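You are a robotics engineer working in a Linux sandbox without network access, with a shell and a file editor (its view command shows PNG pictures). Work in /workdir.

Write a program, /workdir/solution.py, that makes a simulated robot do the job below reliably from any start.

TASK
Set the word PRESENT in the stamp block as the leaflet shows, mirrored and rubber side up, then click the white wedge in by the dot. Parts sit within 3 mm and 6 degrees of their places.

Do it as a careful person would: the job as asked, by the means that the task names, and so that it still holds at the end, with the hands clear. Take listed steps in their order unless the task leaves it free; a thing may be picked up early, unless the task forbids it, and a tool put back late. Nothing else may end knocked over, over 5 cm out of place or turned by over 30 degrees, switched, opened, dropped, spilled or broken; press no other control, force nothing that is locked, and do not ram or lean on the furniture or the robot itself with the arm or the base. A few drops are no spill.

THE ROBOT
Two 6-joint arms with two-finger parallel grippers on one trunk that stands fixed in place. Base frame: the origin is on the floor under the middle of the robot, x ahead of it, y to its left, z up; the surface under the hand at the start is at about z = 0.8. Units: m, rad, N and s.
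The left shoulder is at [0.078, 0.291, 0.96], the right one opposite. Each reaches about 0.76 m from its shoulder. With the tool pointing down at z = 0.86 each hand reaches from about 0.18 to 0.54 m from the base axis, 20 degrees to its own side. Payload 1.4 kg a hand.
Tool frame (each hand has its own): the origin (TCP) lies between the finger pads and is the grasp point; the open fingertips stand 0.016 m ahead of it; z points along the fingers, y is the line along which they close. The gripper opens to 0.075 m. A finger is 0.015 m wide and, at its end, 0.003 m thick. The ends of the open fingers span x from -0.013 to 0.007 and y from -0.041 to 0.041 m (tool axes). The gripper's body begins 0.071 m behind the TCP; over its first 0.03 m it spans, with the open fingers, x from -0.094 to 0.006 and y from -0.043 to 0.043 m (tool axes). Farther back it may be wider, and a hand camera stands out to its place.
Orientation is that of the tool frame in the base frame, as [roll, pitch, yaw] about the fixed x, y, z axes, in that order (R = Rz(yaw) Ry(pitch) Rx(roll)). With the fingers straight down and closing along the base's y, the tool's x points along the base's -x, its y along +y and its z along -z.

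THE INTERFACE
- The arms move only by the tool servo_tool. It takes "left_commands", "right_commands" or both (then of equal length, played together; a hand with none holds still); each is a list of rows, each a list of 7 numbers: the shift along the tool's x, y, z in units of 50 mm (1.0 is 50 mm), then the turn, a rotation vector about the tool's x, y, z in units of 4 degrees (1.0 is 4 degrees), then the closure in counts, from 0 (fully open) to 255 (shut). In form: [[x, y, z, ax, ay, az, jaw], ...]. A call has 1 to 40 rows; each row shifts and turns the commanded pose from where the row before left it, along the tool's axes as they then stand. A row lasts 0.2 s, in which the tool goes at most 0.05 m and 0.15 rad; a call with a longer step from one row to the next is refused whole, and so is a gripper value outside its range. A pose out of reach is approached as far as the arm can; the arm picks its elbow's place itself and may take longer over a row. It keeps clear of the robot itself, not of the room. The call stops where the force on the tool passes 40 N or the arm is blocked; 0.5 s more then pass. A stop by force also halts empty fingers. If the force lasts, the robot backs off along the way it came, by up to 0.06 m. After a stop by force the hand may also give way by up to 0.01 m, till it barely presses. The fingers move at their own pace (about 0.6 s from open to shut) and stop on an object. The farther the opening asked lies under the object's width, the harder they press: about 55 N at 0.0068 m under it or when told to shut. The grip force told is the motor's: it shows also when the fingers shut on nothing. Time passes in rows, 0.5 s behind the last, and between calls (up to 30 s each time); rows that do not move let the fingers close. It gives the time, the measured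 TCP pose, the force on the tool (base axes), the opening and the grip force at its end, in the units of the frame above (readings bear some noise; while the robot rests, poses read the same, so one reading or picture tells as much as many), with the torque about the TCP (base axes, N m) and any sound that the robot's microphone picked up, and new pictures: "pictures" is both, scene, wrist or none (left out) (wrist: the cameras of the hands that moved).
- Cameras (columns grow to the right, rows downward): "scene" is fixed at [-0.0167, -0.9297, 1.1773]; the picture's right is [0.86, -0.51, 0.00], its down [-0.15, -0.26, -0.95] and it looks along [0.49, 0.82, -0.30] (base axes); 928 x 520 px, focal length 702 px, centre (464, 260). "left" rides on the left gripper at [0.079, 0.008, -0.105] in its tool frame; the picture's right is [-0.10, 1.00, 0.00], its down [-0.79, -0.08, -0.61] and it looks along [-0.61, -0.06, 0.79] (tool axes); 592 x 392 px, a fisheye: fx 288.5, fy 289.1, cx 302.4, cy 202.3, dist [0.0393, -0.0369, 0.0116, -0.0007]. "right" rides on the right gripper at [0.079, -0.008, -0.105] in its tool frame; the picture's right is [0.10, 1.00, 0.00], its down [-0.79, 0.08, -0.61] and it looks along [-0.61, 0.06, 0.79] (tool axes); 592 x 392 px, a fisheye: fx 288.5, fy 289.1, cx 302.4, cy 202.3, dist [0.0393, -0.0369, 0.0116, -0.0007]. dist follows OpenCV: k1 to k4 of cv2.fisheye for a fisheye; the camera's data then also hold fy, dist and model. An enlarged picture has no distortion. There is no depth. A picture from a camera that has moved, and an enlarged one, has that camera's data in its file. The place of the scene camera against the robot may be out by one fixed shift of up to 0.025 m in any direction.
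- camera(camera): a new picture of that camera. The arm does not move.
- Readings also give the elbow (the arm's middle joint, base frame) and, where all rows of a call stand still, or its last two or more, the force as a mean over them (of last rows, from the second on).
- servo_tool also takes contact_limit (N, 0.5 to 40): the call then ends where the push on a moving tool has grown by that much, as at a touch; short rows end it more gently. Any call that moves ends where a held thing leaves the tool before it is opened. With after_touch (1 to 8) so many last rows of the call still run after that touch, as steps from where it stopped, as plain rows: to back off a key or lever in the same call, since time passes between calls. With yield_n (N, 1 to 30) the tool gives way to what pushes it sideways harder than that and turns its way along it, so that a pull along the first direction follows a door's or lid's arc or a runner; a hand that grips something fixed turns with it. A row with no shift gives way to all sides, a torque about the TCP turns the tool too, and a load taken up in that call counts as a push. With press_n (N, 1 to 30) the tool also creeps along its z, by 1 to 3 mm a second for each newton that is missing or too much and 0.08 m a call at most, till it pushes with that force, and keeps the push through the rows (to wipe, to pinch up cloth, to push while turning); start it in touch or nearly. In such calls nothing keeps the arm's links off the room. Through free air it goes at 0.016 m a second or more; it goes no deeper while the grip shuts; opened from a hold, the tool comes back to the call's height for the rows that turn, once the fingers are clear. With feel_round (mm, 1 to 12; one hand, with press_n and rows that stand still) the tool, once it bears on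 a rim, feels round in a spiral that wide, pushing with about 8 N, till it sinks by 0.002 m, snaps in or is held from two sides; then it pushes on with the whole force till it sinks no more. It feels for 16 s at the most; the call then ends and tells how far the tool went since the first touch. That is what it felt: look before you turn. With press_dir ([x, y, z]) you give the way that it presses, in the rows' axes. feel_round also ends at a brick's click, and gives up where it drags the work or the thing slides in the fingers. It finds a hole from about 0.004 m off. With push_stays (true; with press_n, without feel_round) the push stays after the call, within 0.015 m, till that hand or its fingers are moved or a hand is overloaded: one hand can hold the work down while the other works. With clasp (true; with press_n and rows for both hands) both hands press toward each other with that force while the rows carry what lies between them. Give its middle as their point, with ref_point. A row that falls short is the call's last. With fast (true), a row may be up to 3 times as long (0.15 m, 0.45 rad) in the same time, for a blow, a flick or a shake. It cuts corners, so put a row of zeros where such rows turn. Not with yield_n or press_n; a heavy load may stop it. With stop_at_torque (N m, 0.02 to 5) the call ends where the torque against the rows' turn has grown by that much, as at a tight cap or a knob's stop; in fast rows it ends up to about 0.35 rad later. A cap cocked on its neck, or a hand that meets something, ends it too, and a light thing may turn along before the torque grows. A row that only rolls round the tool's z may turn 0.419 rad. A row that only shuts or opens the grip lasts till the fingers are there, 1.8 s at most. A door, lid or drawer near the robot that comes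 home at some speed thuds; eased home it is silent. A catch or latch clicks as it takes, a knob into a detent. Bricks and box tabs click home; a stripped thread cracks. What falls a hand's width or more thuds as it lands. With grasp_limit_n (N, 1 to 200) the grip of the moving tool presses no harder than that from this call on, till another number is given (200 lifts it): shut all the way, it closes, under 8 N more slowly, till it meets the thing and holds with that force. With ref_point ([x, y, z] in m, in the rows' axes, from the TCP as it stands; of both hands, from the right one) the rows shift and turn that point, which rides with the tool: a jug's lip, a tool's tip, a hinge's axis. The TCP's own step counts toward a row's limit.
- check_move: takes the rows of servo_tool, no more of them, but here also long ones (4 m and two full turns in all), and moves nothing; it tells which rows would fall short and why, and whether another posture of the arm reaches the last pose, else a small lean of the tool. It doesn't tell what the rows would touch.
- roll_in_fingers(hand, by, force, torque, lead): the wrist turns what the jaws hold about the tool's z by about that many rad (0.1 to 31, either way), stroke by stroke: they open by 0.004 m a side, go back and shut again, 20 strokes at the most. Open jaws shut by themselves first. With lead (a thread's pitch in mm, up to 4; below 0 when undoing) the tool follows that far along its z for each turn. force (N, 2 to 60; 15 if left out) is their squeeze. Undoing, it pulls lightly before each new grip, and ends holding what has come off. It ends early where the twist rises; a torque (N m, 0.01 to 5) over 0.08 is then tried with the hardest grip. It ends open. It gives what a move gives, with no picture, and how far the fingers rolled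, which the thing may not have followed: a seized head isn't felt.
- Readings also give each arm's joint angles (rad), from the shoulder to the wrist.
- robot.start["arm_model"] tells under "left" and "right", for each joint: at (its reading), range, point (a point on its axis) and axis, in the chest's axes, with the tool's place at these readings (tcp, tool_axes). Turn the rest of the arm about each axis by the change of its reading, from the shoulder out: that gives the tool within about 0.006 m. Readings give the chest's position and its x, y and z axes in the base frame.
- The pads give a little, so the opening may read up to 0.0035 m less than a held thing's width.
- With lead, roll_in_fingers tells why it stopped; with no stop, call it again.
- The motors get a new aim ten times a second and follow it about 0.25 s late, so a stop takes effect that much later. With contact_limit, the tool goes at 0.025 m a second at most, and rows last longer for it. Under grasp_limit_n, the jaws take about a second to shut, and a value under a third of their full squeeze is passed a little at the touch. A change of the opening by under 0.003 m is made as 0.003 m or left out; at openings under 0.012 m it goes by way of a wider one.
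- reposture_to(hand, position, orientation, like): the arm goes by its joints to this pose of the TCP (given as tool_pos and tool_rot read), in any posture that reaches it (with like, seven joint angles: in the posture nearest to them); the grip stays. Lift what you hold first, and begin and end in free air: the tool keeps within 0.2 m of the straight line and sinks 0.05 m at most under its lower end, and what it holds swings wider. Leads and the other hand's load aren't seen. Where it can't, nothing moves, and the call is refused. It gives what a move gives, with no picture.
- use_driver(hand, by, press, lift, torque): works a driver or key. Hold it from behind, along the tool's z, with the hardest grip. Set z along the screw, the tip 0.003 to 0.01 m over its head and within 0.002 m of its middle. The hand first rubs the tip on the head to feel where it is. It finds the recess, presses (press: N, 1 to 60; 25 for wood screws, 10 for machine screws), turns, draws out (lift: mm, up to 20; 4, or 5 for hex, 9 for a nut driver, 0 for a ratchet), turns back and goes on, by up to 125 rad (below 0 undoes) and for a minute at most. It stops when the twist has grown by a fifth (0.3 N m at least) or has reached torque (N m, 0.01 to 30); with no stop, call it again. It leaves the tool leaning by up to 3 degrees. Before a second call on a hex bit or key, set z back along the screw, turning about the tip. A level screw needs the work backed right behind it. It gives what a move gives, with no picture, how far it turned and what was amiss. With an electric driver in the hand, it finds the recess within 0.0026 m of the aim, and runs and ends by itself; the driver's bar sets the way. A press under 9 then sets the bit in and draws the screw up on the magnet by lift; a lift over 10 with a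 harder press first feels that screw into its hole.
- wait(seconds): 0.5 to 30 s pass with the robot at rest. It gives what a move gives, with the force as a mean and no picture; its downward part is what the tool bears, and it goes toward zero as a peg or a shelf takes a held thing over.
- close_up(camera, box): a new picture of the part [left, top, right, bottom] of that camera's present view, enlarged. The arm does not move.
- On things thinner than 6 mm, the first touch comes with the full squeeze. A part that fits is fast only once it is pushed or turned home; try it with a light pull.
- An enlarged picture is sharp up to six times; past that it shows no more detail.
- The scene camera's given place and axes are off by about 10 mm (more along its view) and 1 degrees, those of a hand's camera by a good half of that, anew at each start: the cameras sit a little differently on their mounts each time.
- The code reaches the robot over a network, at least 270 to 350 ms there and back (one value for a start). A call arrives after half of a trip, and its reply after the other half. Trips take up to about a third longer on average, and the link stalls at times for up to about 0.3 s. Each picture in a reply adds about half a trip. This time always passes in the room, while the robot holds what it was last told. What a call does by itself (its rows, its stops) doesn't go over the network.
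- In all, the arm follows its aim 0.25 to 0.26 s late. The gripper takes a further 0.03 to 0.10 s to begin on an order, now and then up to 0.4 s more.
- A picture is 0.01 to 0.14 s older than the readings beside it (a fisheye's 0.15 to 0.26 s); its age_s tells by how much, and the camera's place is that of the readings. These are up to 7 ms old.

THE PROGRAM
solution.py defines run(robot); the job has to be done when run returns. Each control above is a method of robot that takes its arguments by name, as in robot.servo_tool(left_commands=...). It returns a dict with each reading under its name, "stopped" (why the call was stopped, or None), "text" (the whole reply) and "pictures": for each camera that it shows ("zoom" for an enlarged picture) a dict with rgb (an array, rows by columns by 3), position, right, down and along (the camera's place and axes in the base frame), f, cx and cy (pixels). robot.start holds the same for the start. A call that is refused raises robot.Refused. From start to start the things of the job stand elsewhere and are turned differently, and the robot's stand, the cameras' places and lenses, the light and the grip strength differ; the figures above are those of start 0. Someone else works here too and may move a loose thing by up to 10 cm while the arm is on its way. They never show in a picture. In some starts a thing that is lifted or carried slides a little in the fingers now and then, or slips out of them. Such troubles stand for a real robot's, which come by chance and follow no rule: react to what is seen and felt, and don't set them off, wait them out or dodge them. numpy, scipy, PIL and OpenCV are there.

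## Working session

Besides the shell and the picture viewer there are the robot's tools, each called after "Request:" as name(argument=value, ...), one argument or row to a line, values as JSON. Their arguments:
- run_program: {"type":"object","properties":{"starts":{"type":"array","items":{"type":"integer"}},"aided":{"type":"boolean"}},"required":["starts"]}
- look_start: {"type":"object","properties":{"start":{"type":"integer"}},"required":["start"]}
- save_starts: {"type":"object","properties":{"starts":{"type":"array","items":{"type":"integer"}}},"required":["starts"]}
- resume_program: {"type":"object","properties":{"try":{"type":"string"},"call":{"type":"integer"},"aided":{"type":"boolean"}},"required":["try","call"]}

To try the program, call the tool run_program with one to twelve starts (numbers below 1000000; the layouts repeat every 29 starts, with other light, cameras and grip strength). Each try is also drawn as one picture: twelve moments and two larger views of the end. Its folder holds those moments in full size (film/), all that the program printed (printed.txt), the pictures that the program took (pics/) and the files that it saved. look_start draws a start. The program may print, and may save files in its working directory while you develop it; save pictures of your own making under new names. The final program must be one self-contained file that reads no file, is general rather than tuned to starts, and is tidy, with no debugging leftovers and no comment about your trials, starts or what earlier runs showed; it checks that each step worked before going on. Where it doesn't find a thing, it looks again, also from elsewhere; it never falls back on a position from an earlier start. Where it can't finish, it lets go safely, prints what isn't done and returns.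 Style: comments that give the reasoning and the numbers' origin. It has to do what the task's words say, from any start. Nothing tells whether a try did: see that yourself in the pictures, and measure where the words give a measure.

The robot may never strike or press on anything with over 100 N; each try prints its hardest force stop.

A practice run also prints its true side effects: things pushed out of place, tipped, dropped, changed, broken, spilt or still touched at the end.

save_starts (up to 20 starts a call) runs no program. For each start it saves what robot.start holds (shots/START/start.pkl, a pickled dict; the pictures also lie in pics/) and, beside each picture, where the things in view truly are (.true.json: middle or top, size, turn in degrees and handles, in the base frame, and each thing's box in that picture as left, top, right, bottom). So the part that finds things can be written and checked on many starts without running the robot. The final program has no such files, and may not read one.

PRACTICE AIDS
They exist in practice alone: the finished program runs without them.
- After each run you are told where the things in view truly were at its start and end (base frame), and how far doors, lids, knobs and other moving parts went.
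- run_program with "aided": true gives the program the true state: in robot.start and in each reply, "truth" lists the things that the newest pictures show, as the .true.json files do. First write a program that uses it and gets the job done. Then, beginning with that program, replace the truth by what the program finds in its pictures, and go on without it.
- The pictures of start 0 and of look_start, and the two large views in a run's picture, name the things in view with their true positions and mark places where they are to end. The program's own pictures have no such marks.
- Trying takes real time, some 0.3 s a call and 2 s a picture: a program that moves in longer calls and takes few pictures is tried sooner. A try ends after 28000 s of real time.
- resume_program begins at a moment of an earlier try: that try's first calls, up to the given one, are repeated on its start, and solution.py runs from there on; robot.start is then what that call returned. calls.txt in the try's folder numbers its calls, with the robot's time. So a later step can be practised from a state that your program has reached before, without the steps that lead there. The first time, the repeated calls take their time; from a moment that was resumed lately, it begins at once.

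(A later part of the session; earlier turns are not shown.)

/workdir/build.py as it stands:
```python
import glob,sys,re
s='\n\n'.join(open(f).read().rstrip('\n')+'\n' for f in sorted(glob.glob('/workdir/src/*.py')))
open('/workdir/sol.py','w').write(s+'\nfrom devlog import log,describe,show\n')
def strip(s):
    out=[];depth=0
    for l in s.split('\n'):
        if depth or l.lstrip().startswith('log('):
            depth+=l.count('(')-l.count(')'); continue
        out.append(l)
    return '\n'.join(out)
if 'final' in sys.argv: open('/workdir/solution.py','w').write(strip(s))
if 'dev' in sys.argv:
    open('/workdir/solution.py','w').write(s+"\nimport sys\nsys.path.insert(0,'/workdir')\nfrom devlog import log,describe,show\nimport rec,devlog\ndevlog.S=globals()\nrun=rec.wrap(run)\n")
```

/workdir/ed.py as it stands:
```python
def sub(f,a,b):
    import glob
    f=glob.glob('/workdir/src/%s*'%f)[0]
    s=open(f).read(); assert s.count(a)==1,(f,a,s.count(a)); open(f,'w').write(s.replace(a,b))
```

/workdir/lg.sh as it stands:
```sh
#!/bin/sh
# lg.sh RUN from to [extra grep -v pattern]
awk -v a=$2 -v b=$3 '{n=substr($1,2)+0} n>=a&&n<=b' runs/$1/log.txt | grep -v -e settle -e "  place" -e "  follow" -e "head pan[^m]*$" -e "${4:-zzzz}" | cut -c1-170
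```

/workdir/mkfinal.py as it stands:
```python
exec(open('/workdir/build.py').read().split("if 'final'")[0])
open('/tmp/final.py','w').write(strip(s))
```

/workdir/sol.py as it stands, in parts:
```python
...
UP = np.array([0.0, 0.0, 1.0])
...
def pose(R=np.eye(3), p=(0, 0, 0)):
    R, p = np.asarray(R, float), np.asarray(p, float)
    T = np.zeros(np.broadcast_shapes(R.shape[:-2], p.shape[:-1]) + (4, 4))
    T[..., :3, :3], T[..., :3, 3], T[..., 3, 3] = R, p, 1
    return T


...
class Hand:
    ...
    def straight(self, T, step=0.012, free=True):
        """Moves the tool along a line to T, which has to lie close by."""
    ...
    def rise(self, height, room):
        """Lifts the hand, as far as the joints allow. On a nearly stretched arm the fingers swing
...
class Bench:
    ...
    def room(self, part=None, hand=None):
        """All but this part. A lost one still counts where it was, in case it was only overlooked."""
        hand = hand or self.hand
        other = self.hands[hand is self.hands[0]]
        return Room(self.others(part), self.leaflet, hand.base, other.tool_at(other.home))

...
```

```bash
cd /workdir; cat src/8_plan.py
```

```text
# ---------------------------------------------------------------------------------------------
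# Planning grasps
# ---------------------------------------------------------------------------------------------

GRASP_STEP = rad(5)
SPARE_OPENING = 0.016                              # 8 mm beside each finger on the way down
INSERT_DEPTH = 0.007                               # deep enough for the slot to guide a part that is let go
INSERT_GAP = 0.007                                 # to its neighbour: along the slot, pictures may be 3 mm out
# Turns about the closing line, in grasp steps, from which a part let go still falls onto the face
# that was meant, and their costs. Even the wedge on its narrow foot tips over only at 20 degrees.
ASKEW = [(0, 0.0), (1, 0.3), (-1, 0.3), (2, 0.9), (-2, 0.9)]


class Grasps:
    """All the tool's orientations in a part's frame: the line that it closes along, which way
    round, and its turn about that line. Lines 0 to 2 are the part's axes; further ones serve to
    fetch it by its edges from where no hand can stand square to it."""

    def __init__(self, part, oblique):
        turns, widths = [], []
        for line in [*np.eye(3), *oblique]:
            z = unit(np.cross(line, np.eye(3)[np.abs(line).argmin()]))
            about = Rotation.from_rotvec(np.outer(np.arange(72) * GRASP_STEP, line)).as_matrix()
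            turns += [about @ np.c_[np.cross(y, z), y, z] for y in (line, -line)]
            widths.append(np.ptp(part.skin @ line))
        self.turns, self.widths = np.vstack(turns), np.array(widths)
        self.lines = np.repeat(np.arange(len(widths)), 144)


def tilt_of(R):
    """How far the fingers lean toward the camera's side, in degrees."""
    return np.degrees(np.arctan2(-R[..., 2, 0], -R[..., 2, 2]))


def usable(R):
    """Whether the tool may stand so by the table: beyond -40 degrees its heel touches, beyond 55
    its camera. Nor may its fingers close more steeply than on a part that leans."""
    return (np.abs(tilt_of(R) - 7.5) < 48) & (np.abs(R[..., 2, 1]) < 0.75)


def overhang(part, T, tool):
    """How far the fingers stand out past a part in the slot toward its neighbour, counting them
    as high as that one's body reaches."""
    edges = apply(tool, np.vstack([segment((0.006, 0, 0.0165), (0.007, 0, -0.012), 0.001),
                                   segment((-0.006, 0, 0.0165), (-0.027, 0, -0.012), 0.001)])[:, :3])
    return np.where(edges[..., 2] < 0.013, edges[..., 1], -1).max(-1) - apply(T, part.skin)[..., 1].max(-1)


def catching(tools, width, room):
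    """A cost of tool poses whose fingers, shut on a part this wide, would also catch a neighbour
    that the open fingers straddle. The pads give by 2 mm, and 3 mm more allow for error."""
    edges = np.vstack([segment((0.006, 0, 0.016), (0.0075, 0, -0.04), 0.005),
                       segment((-0.006, 0, 0.016), (-0.057, 0, -0.04), 0.005)])[:, :3]
    points = np.vstack([edges + (0, s * (width / 2 - 0.002), 0) for s in (1, -1)])
    return 10 * ramp(room.gaps(apply(tools, points), only_parts=True).min(-1), 0.003, -0.002) ** 2


def grasp_pose(part, T, turn, width, start=None):
    """The tool's pose, turned as given in the part's frame, that takes a part at T by its top
    11 mm or so; and how far the fingertips then reach below that top. The pads start over the
    part's middle, or at start (part's frame), and are drawn up from there."""
    heights = apply(T, part.skin)[..., 2]
    top, bottom = heights.max(-1), heights.min(-1)
    tips = np.vstack([(TIP + [0, y, 0]) * [1, s, 1] for s in (1, -1) for y in (width / 2, (width + SPARE_OPENING) / 2)])
    tool = T @ pose(turn, turn @ [0.002, 0, -0.01] if start is None else start)
    corners = apply(tool, tips)
    under = np.max([ground(corners + offset) for offset in grid((-0.002, 0.002), (-0.002, 0.002), [0])], 0)
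    wanted = bottom + np.clip(top - bottom - 0.011, 0, 0.012)
    # The tips stay 3.5 mm off the ground, or just 2 where a part stands out little from the slot.
    under += np.clip(top[..., None] - under - 0.007, 0.002, 0.0035)
    rise = np.maximum(wanted - corners[..., 2].min(-1), (under - corners[..., 2]).max(-1)).clip(0)
    upward = UP - tool[..., :3, 1] * tool[..., 2:3, 1]             # within the plane between the fingers
    tool[..., :3, 3] += upward * (rise / upward[..., 2])[..., None]
    # In the slot they keep to the part's free side: its neighbour is as wide, and would catch them.
    across = (ground(T[..., :3, 3]) == SLOT_Z) & (np.abs(tool[..., 0, 1]) > 0.9)
    if across.any():
        tool[..., 1, 3] -= across * np.clip(overhang(part, T, tool) + 0.001, 0, 0.005)
    return tool, top - corners[..., 2].min(-1) - rise


def grasp_costs(hand, part, grasps, poses, room):
    """The cost of each grasp for a part at each of the poses."""
    R = poses[:, None, :3, :3] @ grasps.turns
    costs = np.full(R.shape[:2], np.inf)
    for line, width in enumerate(grasps.widths):
        which, grasp = np.nonzero(usable(R) & (grasps.lines == line))
        if len(which):
            tools, depth = grasp_pose(part, poses[which], grasps.turns[grasp], width)
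            blind = hidden((tools @ hand.mount)[:, :3, 3], poses[which, :3, 3], [room.sheet], 0.004)
            strain = hand.strain(tools, room, width + SPARE_OPENING)
            strain[np.isfinite(strain)] += catching(tools[np.isfinite(strain)], width, room)
            costs[which, grasp] = (strain + 1.5 * blind
                                   + np.where(depth > 0.0035, 2.5 * ramp(depth, 0.01, 0.0035) ** 2, np.inf)
                                   + 0.3 * ramp(np.abs(tilt_of(tools[:, :3, :3])), 15, 50) ** 2
                                   + 4 * np.abs(tools[:, 2, 1]) + 0.5 * (line == 2) + 1.5 * (line > 2))
    return costs


def slot_poses(part, y):
    """The part's poses in the slot: letter upright as seen from the robot, and for a part that is
    alike either way also half turned."""
    yaws = rad([-90, 90][:1 + part.symmetric])
    return pose(rot(2, yaws), (0, y, part.half[2] - INSERT_DEPTH))


def glare_cost(hand, part):
    """A dazzled camera makes out the stamps less well, and the white wedge hardly at all."""
    return hand.dazzled * (1.5 if part.colour else 5)


def insertion_strain(hand, part, goal, tools, room):
    """The camera must see the slot from above, so leaning toward it costs; as does each millimetre
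    by which the fingers would meet the row before the part does."""
    return (hand.strain(tools, room, 2 * PART_Y + SPARE_OPENING, 0.035) + 3.5 * ramp(tilt_of(tools[:, :3, :3]), 15, 50)
            + 600 * overhang(part, goal, tools).clip(0) + glare_cost(hand, part))


def free_places(room, count=7):
    """Well-spread places on the board with the most room round them."""
    points = grid(np.arange(-0.11, 0.051, 0.01), np.arange(-0.2, 0.201, 0.01), [BOARD_Z])
    ring = np.vstack([[0, 0, 0]] + [rot(2, np.arange(12) * np.pi / 6) @ [r, 0, 0] for r in (0.012, 0.026, 0.04, 0.055)])
    blocked = room.gaps(points[:, None] + ring + 0.006 * UP) < 0.004
    radius = np.where(blocked, norm(ring, axis=1), 0.07).min(1) + 0.01 * (1 - blocked.mean(1))
    places = []
    while len(places) < count and radius.max() > 0.025:
        places.append(points[radius.argmax()])
        radius[norm(points - places[-1], axis=1) < 0.055] = 0
    return np.array(places).reshape(-1, 3)


def repeats(tried, hand, turns, angle=22):
    """How many of the failed tries each of these orientations of a hand would about repeat."""
    cosines = [(np.einsum("gij,ij->g", turns, R) - 1) / 2 for other, R in tried if other is hand]
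    return sum((cosine > np.cos(rad(angle)) for cosine in cosines), np.zeros(len(turns)))


class Plan:
    """The cheapest chain of grasps that takes a part from where it lies into the slot, by way of
    set-downs on free places of the board where one grasp does not do."""

    def __init__(self, hands, part, y, rooms):
        self.part, self.goals = part, slot_poses(part, y)
        level = rot(2, rad(np.arange(0, 180, 15)))[..., 0] @ part.pose[:3, :3]
        level = level[np.abs(level).max(1) < 0.98]
        grasps = Grasps(part, level)
        costs = [grasp_costs(hand, part, grasps, part.pose[None], room) for hand, room in zip(hands, rooms)]
        costs = np.reshape(costs, (len(hands), -1, 144)).min((0, 2))[3:]
        grasps = Grasps(part, level[np.argsort(costs)[:4]])        # the four best oblique lines are enough
        faces = [np.eye(3)]
        if part.pose[2, 2] < 0.8:                  # it needs turning over, maybe in two goes
            faces += [rot(axis, s * np.pi / 2) for axis in ((1, 0) if part.colour else (1,)) for s in (1, -1)]
        if part.pose[2, 2] < -0.5:
            faces.append(rot(0, np.pi))
        turns = (rot(2, rad(np.arange(0, 360, 30)))[:, None] @ faces).reshape(-1, 3, 3)
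        self.stops = part.settled(pose(turns, free_places(rooms[0])[:, None]).reshape(-1, 4, 4))

        take, put, insert = [], [], []
        for hand, room in zip(hands, rooms):
            costs = grasp_costs(hand, part, grasps, np.concatenate([self.stops, part.pose[None]]), room)
            take.append(costs + glare_cost(hand, part))
            by_turn = costs[:-1].reshape(len(self.stops), -1, 72)
            put.append(np.min([np.roll(by_turn, k, 2) + extra for k, extra in ASKEW], 0).reshape(costs[:-1].shape))
            insert.append(np.full((len(self.goals), len(grasps.turns)), np.inf))
            ok = usable(grasps.turns) & (grasps.lines == 1)
            for goal, costs in zip(self.goals, insert[-1]):
                tools, _ = grasp_pose(part, goal, grasps.turns[ok], 2 * PART_Y)
                costs[ok] = insertion_strain(hand, part, goal, tools, room)
        take, put, by_goal = np.hstack(take), np.hstack(put), np.hstack(insert)
        insert = by_goal.min(0)

        # Each grasp costs 2. onward: the cost of going on with a grasp once the part is held in it.
        onward = insert
        for _ in range(4):
            self.remaining = 2 + (take[:-1] + onward).min(1)
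            onward = np.minimum(insert, (put + self.remaining[:, None]).min(0))
        total = take[-1] + onward

        turns = part.pose[:3, :3] @ grasps.turns
        total += 1.5 * np.concatenate([repeats(part.tried, hand, turns) for hand in hands])
        for _ in range(20):                        # the cheapest grasp to which a way leads
            best = total.argmin()
            if not np.isfinite(total[best]):
                break
            which, grasp = divmod(best, len(grasps.turns))
            self.hand, self.turn, self.square = hands[which], grasps.turns[grasp], grasps.lines[grasp] < 3
            self.width = grasps.widths[grasps.lines[grasp]]
            # The fingers must also sit right on the part for the way that it will stand next.
            after = (self.goals[by_goal[:, best].argmin()] if onward[best] == insert[best]
                     else self.stops[(put[:, best] + self.remaining).argmin()])
            self.start = (inv(after) @ grasp_pose(part, after, self.turn, self.width)[0])[:3, 3]
            hand, opening = self.hand, self.width + SPARE_OPENING
            self.approach = hand.way_out(self.tool(), 0.03, rooms[which], opening)
            if hand.route(hand.solve(pose(p=self.approach) @ self.tool()), rooms[which], opening, 0.006):
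                log("plan", part.name, "%.2f" % total[best], hand.side, self.turn[:, 1], "tilt %.0f" % tilt_of(self.tool()[:3, :3]), self.approach * 1e3)
                return
            total[np.concatenate([repeats([(hand, turns[grasp])], other, turns, 12) for other in hands]) > 0] = np.inf
        raise Setback(f"no grasp reaches the {part.name}")

    def tool(self):
        """The tool's pose for the first grasp, from the part's latest pose."""
        return grasp_pose(self.part, self.part.pose, self.turn, self.width, self.start)[0]

    def destination(self, held, room):
        """For the part as it truly sits in the hand: the cost of going on, whether that is straight
        into the slot, and the pose to bring it to."""
        direct = [np.inf]
        if abs(held[1, 1]) > 0.97:                 # held by the faces that meet the slot's walls
            direct = insertion_strain(self.hand, self.part, self.goals, self.goals @ inv(held), room)
        # The next grasp would not come out just as planned either, so this one is let off a little.
        options = [(np.min(direct) - 1, True, self.goals[np.argmin(direct)])]
        for k, extra in ASKEW:
            turned = inv(held)[:3, :3] @ rot(1, k * GRASP_STEP) @ held[:3, :3]
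            poses = self.part.settled(self.stops @ pose(turned))
            tools = poses @ inv(held)
            ok = np.flatnonzero(usable(tools[:, :3, :3]) & np.isfinite(self.remaining))
            if len(ok):
                costs = (self.hand.strain(tools[ok], room, self.width + 0.012) + catching(tools[ok], self.width, room)
                         + extra + self.remaining[ok])
                options.append((costs.min(), False, poses[ok[costs.argmin()]]))
        return min(options, key=lambda option: option[0])
```

```bash
cd /workdir; ./lg.sh 029_start461 175 215; echo ----; ./lg.sh 029_start452 40 70; echo ----; ./lg.sh 029_start470 365 392
```

```text
[177 330] check S 0.72 0.7 (-60.8 -188.1 -11.5) yaw -149 tilt 0 ERR [1.2 1.9 0.5] dyaw 1 ttilt 0 
[178 333] grip S 20.7 of 22.0 59.0
[181 335] load S 0.79 [-0.2  0.4 -0.1] 9.0 (-59.4 -190.3 18.4) yaw -150 tilt 0 ERR [0.6 1.7 0.4] dyaw 1 ttilt 1 
[181 335] destination 1.27 True (0.0 -0.9 5.0) yaw -90 tilt 0 tilt 35
[184 340] load S 0.71 [-0.1  0.1  0. ] 4.0 (3.2 -1.7 35.1) yaw -90 tilt 1 ERR [0.2 1.3 0.1] dyaw 1 ttilt 1 
[186 345] beside [ 0.2 -0.2  4.7] [6.3, 2.8, 0.3]
[188 345] load S 0.68 [-0.1 -0.1 -0. ] -1.0 (-0.9 -0.7 15.5) yaw -90 tilt 0 ERR [0.1 1.3 0.5] dyaw 1 ttilt 1 
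[191 348] load S 0.41 [-0.   0.1 -0. ] -2.0 (-0.3 -0.2 2.7) yaw -90 tilt 0 ERR [-0.3  1.8  0.7] dyaw 1 ttilt 1 
[191 348] SETBACK the S cannot be made out in the fingers
[194 352] load S 0.70 [0. 0. 0.] 2.0 (-1.0 -0.4 24.5) yaw -90 tilt 0 ERR [-0.   1.6  0.5] dyaw 1 ttilt 1 
[196 357]   adopt R 0.79 (-76.5 47.6 -12.1) yaw -155 tilt 0 ERR [ 0.5  1.6 -0.1] dyaw 1 ttilt 0
[196 357]   adopt P 0.52 (23.3 144.1 -13.0) yaw 14 tilt 90 ERR [ 2.3  5.1 -1. ] dyaw -1 ttilt 0
[197 357] load S 0.70 [ 0.1  0.1 -0. ] 3.0 (-107.0 108.0 8.1) yaw -106 tilt 0 ERR [0.  2.  0.1] dyaw 1 ttilt 1 
[203 376]   adopt E 0.72 (52.9 208.9 -12.0) yaw -18 tilt 0 ERR [ 0.9  1.9 -0. ] dyaw -2 ttilt 0
[204 376] seat T 0.86 expected 0.86 True (0.1 59.8 2.9) yaw -90 tilt 0 ERR [1.1 0.8 0.9] dyaw 0 ttilt 0 
[205 376] seat N 0.77 expected 0.77 True (0.4 40.1 2.9) yaw -90 tilt 0 ERR [0.4 0.1 0.9] dyaw 180 ttilt 0 
[206 376] seat E 0.78 expected 0.75 True (0.4 21.4 2.5) yaw -89 tilt 4 ERR [0.4 1.4 0.5] dyaw 2 ttilt 0 
[208 386]   adopt S 0.64 (-111.6 108.8 -12.1) yaw 76 tilt 0 ERR [ 0.4  0.8 -0.1] dyaw -178 ttilt 0
[208 386]   adopt A 0.62 (-89.9 190.7 -12.1) yaw -76 tilt 0 ERR [ 0.1  1.7 -0.1] dyaw 2 ttilt 0
[209 386] inspect S left 0.91 rival 0.87 (-111.6 109.2 -12.0) yaw -106 tilt 0 ERR [0.4 1.2 0. ] dyaw 0 ttilt 0 
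[212 395] inspect S left 0.90 rival 0.87 (-111.6 109.2 -12.0) yaw -106 tilt 0 ERR [0.4 1.2 0. ] dyaw 0 ttilt 0 
[215 403] inspect S left 0.89 rival 0.86 (-111.6 109.2 -12.0) yaw -106 tilt 0 ERR [0.4 1.2 0. ] dyaw 0 ttilt 0 
[215 403] plan S 0.50 left [ 0. -1.  0.] tilt -15 [-0.002  0.001 30.   ]
----
[42 92] load T 0.64 [-0. -0.  0.] 1.0 (1.5 52.3 36.9) yaw -90 tilt 0 ERR [ 0.5 -0.7  0.9] dyaw 0 ttilt 1 
[44 97] beside [-0.3 -0.   3.6] [-1.6, -0.6, 0.9]
[46 97] load T 0.84 [0.1 0.  0.3] 31.0 (0.7 52.0 15.5) yaw -90 tilt 1 ERR [ 0.7 -0.   0.5] dyaw -0 ttilt 0 
[48 100]   adopt R 0.54 (-147.9 113.7 -21.0) yaw 162 tilt 0 ERR [ 0.1 -0.3 -0. ] dyaw 2 ttilt 0
[49 100] load T 0.82 [-0.  0. -0.] -2.0 (-0.1 50.8 3.0) yaw -90 tilt 1 ERR [ 0.9 -0.2  1. ] dyaw -0 ttilt 2 
[49 100] down [-0.2 -1.9 -9. ] [0. 0. 0.] [-0.5  0.4 -0.1] [-1.2, -0.7, 0.3]
[50 105] slid 0.004 lag 3.3 z -8.3 [-4.9, -3.0, 0.8]
[54 109] seat T 0.95 expected 0.95 True (0.1 59.0 2.9) yaw -90 tilt 0 ERR [ 0.1 -0.   0.9] dyaw -0 ttilt 0 
[57 120] inspect N right 0.78 rival 0.77 (101.5 -218.4 -21.1) yaw 137 tilt 105 ERR [-0.5  1.6  1.9] dyaw 176 ttilt 90 
[59 128]   adopt S 0.66 (-52.1 -243.3 -21.0) yaw -93 tilt 0 ERR [-0.1  0.7 -0. ] dyaw 179 ttilt 0
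[60 128] inspect N right 0.70 rival 0.70 (105.6 -219.4 -23.7) yaw 50 tilt 84 ERR [ 3.6  0.6 -0.7] dyaw 89 ttilt 90 
[63 140] inspect N right 0.70 rival 0.63 (102.0 -219.5 -22.3) yaw 129 tilt 90 ERR [-0.   0.5  0.7] dyaw 168 ttilt 90 
[63 140] plan N 2.88 right [0. 1. 0.] tilt 25 [-0.01  -0.012 30.   ]
[66 154] check N 0.85 2.0 (103.1 -219.7 -20.8) yaw 143 tilt 91 ERR [1.1 0.3 2.2] dyaw -178 ttilt 90 
[70 159] check N 0.86 0.8 (103.1 -219.6 -20.1) yaw 149 tilt 91 ERR [1.1 0.4 2.9] dyaw -172 ttilt 90 
----
[365 644] seat S 0.77 expected 0.77 True (-0.3 5.9 3.0) yaw -90 tilt 0 ERR [-0.3 -1.1  1. ] dyaw 0 ttilt 0 
[366 644] seat E 0.80 expected 0.80 True (-0.0 -9.6 3.0) yaw -90 tilt 0 ERR [-0.  -0.6  1. ] dyaw 0 ttilt 0 
[367 644] seat R 0.93 expected 0.91 True (-0.2 -26.5 3.4) yaw -90 tilt 5 ERR [-0.2 -0.5  1.4] dyaw 0 ttilt 0 
[368 644] seat P 0.92 expected 0.92 True (-0.0 -45.6 3.1) yaw -90 tilt 0 ERR [-0.  -1.6  1.1] dyaw -0 ttilt 0 
[369 644] seat wedge 0.68 expected 0.68 True (-0.3 -62.2 2.9) yaw -90 tilt 0 ERR [-0.3 -1.2  0.9] dyaw -0 ttilt 0 
[369 644] press 0.31938548572715325 right 0.0 15.0
[374 665] landed [2.157 0.746 1.258] [7.5, 2.8, 0.7]
[375] ODD None {'heard': 'snap'}
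[375 672] pressed 15 [ 2.796  1.369 10.415] [-7.3, -3.4, -1.6] snap
[375 672] SETBACK a pose is out of reach
[383 684] seat T 0.81 expected 0.81 True (0.0 58.4 4.0) yaw -90 tilt 3 ERR [ 0.  -0.6  2. ] dyaw -0 ttilt 0 
[384 684] seat N 0.78 expected 0.78 True (-0.2 39.1 3.5) yaw -90 tilt 4 ERR [ 0.8 -0.9  1.5] dyaw 180 ttilt 0 
[385 684] seat E 0.87 expected 0.87 True (-0.0 21.6 3.1) yaw -90 tilt 0 ERR [-0.   0.6  1.1] dyaw 0 ttilt 0 
[386 684] seat S 0.76 expected 0.76 True (-0.2 6.1 3.0) yaw -90 tilt 0 ERR [-0.2  0.1  1. ] dyaw -0 ttilt 0 
[387 684] seat E 0.82 expected 0.82 True (-0.1 -9.3 3.1) yaw -90 tilt 0 ERR [-0.1  0.7  1.1] dyaw 0 ttilt 0 
[388 684] seat R 0.95 expected 0.95 True (-0.2 -26.2 3.4) yaw -90 tilt 5 ERR [-0.2  0.8  1.4] dyaw 0 ttilt 0 
[389 684] seat P 0.94 expected 0.94 True (-0.1 -45.1 3.1) yaw -90 tilt 0 ERR [-0.1 -0.1  1.1] dyaw -0 ttilt 0 
[390 684] seat wedge 0.68 expected 0.68 True (-0.4 -61.4 1.6) yaw -90 tilt 0 ERR [0.6 0.6 1.6] dyaw -0 ttilt 0 
```

```bash
cd /workdir; cat > /tmp/e.py <<'E'
from ed import sub
sub('9','''        hand.straight(pose(p=0.03 * UP) @ tool)
        if not hand.clicked:''','''        hand.rise(0.03, self.room(wedge))
        if not hand.clicked:''')
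sub('1','''    """By how much the wrist pitch may be past its stop. As measured, that can come at 1.26 rad
    already when the elbow is nearly straight, and the tool then lands centimetres off."""''','''    """By how much the wrist pitch exceeds what the arm reliably gives. With the elbow nearly
    straight that is just 1.26 rad, as measured; asked for more, the tool lands centimetres off."""''')
E
PYTHONPATH=. python3 /tmp/e.py; python3 build.py final; python3 mkfinal.py; python3 lint.py /tmp/final.py; cmp solution.py /tmp/final.py && echo identical; cp sol.py sol_030.py; cp solution.py final_030.py; wc solution.py; grep -n -e "log(" -e devlog -e "open(" -e truth -e "print(" -e "import " solution.py; grep -n -i -E "start [0-9]|trial|earlier run|seed|debug" solution.py; cd /tmp && python3 -c "
import importlib.util as u
s=u.spec_from_file_location('s','/workdir/solution.py'); m=u.module_from_spec(s); s.loader.exec_module(m); print(m.run)"
```

```text
unused globals {'run'}
unused attrs set()
unknown attrs set()
long lines []
identical
  2315  16168 126537 solution.py
12:from contextlib import suppress
13:from functools import cached_property
14:from itertools import product
16:import cv2
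17:import numpy as np
18:from scipy import sparse
19:from scipy.spatial import ConvexHull
20:from scipy.spatial.transform import Rotation
459:        logs = np.log((rgb + 6) / (self.board_colour + 6))
475:            across -= across.clip(0, (rgb[..., 0] > CUT_OFF) * max(0, np.log(self.board_colour[0] / CUT_OFF)))
686:    body, light = view.likeness(tones ** 2 - 4, part.colour)[BODY], np.log(tones.mean(-1))
881:    logs = np.log(rgb + 6)
919:    logs = np.log(view.tone ** 2 + 4)
1842:    def is_open(self, part, place, view):
1859:                 for part, place in product(parts, places) if self.is_open(part, place, view)]
1860:        found = [(score, T, part) for score, T, part in found if score > least and self.is_open(part, T[:3, 3], view)]
1872:                         if part.lost and colour in (None, part.colour) and self.is_open(part, place, view)]
2307:        print("PRESENT is set, and the wedge has clicked in.", *doubts)
2310:        print(f"Not done: {setback}. Not in place: {', '.join(missing) or 'nothing that is known'}.")
2315:        print(f"The hand stays where it is: {setback}.")
<function run at 0x7f03e1397380>
```

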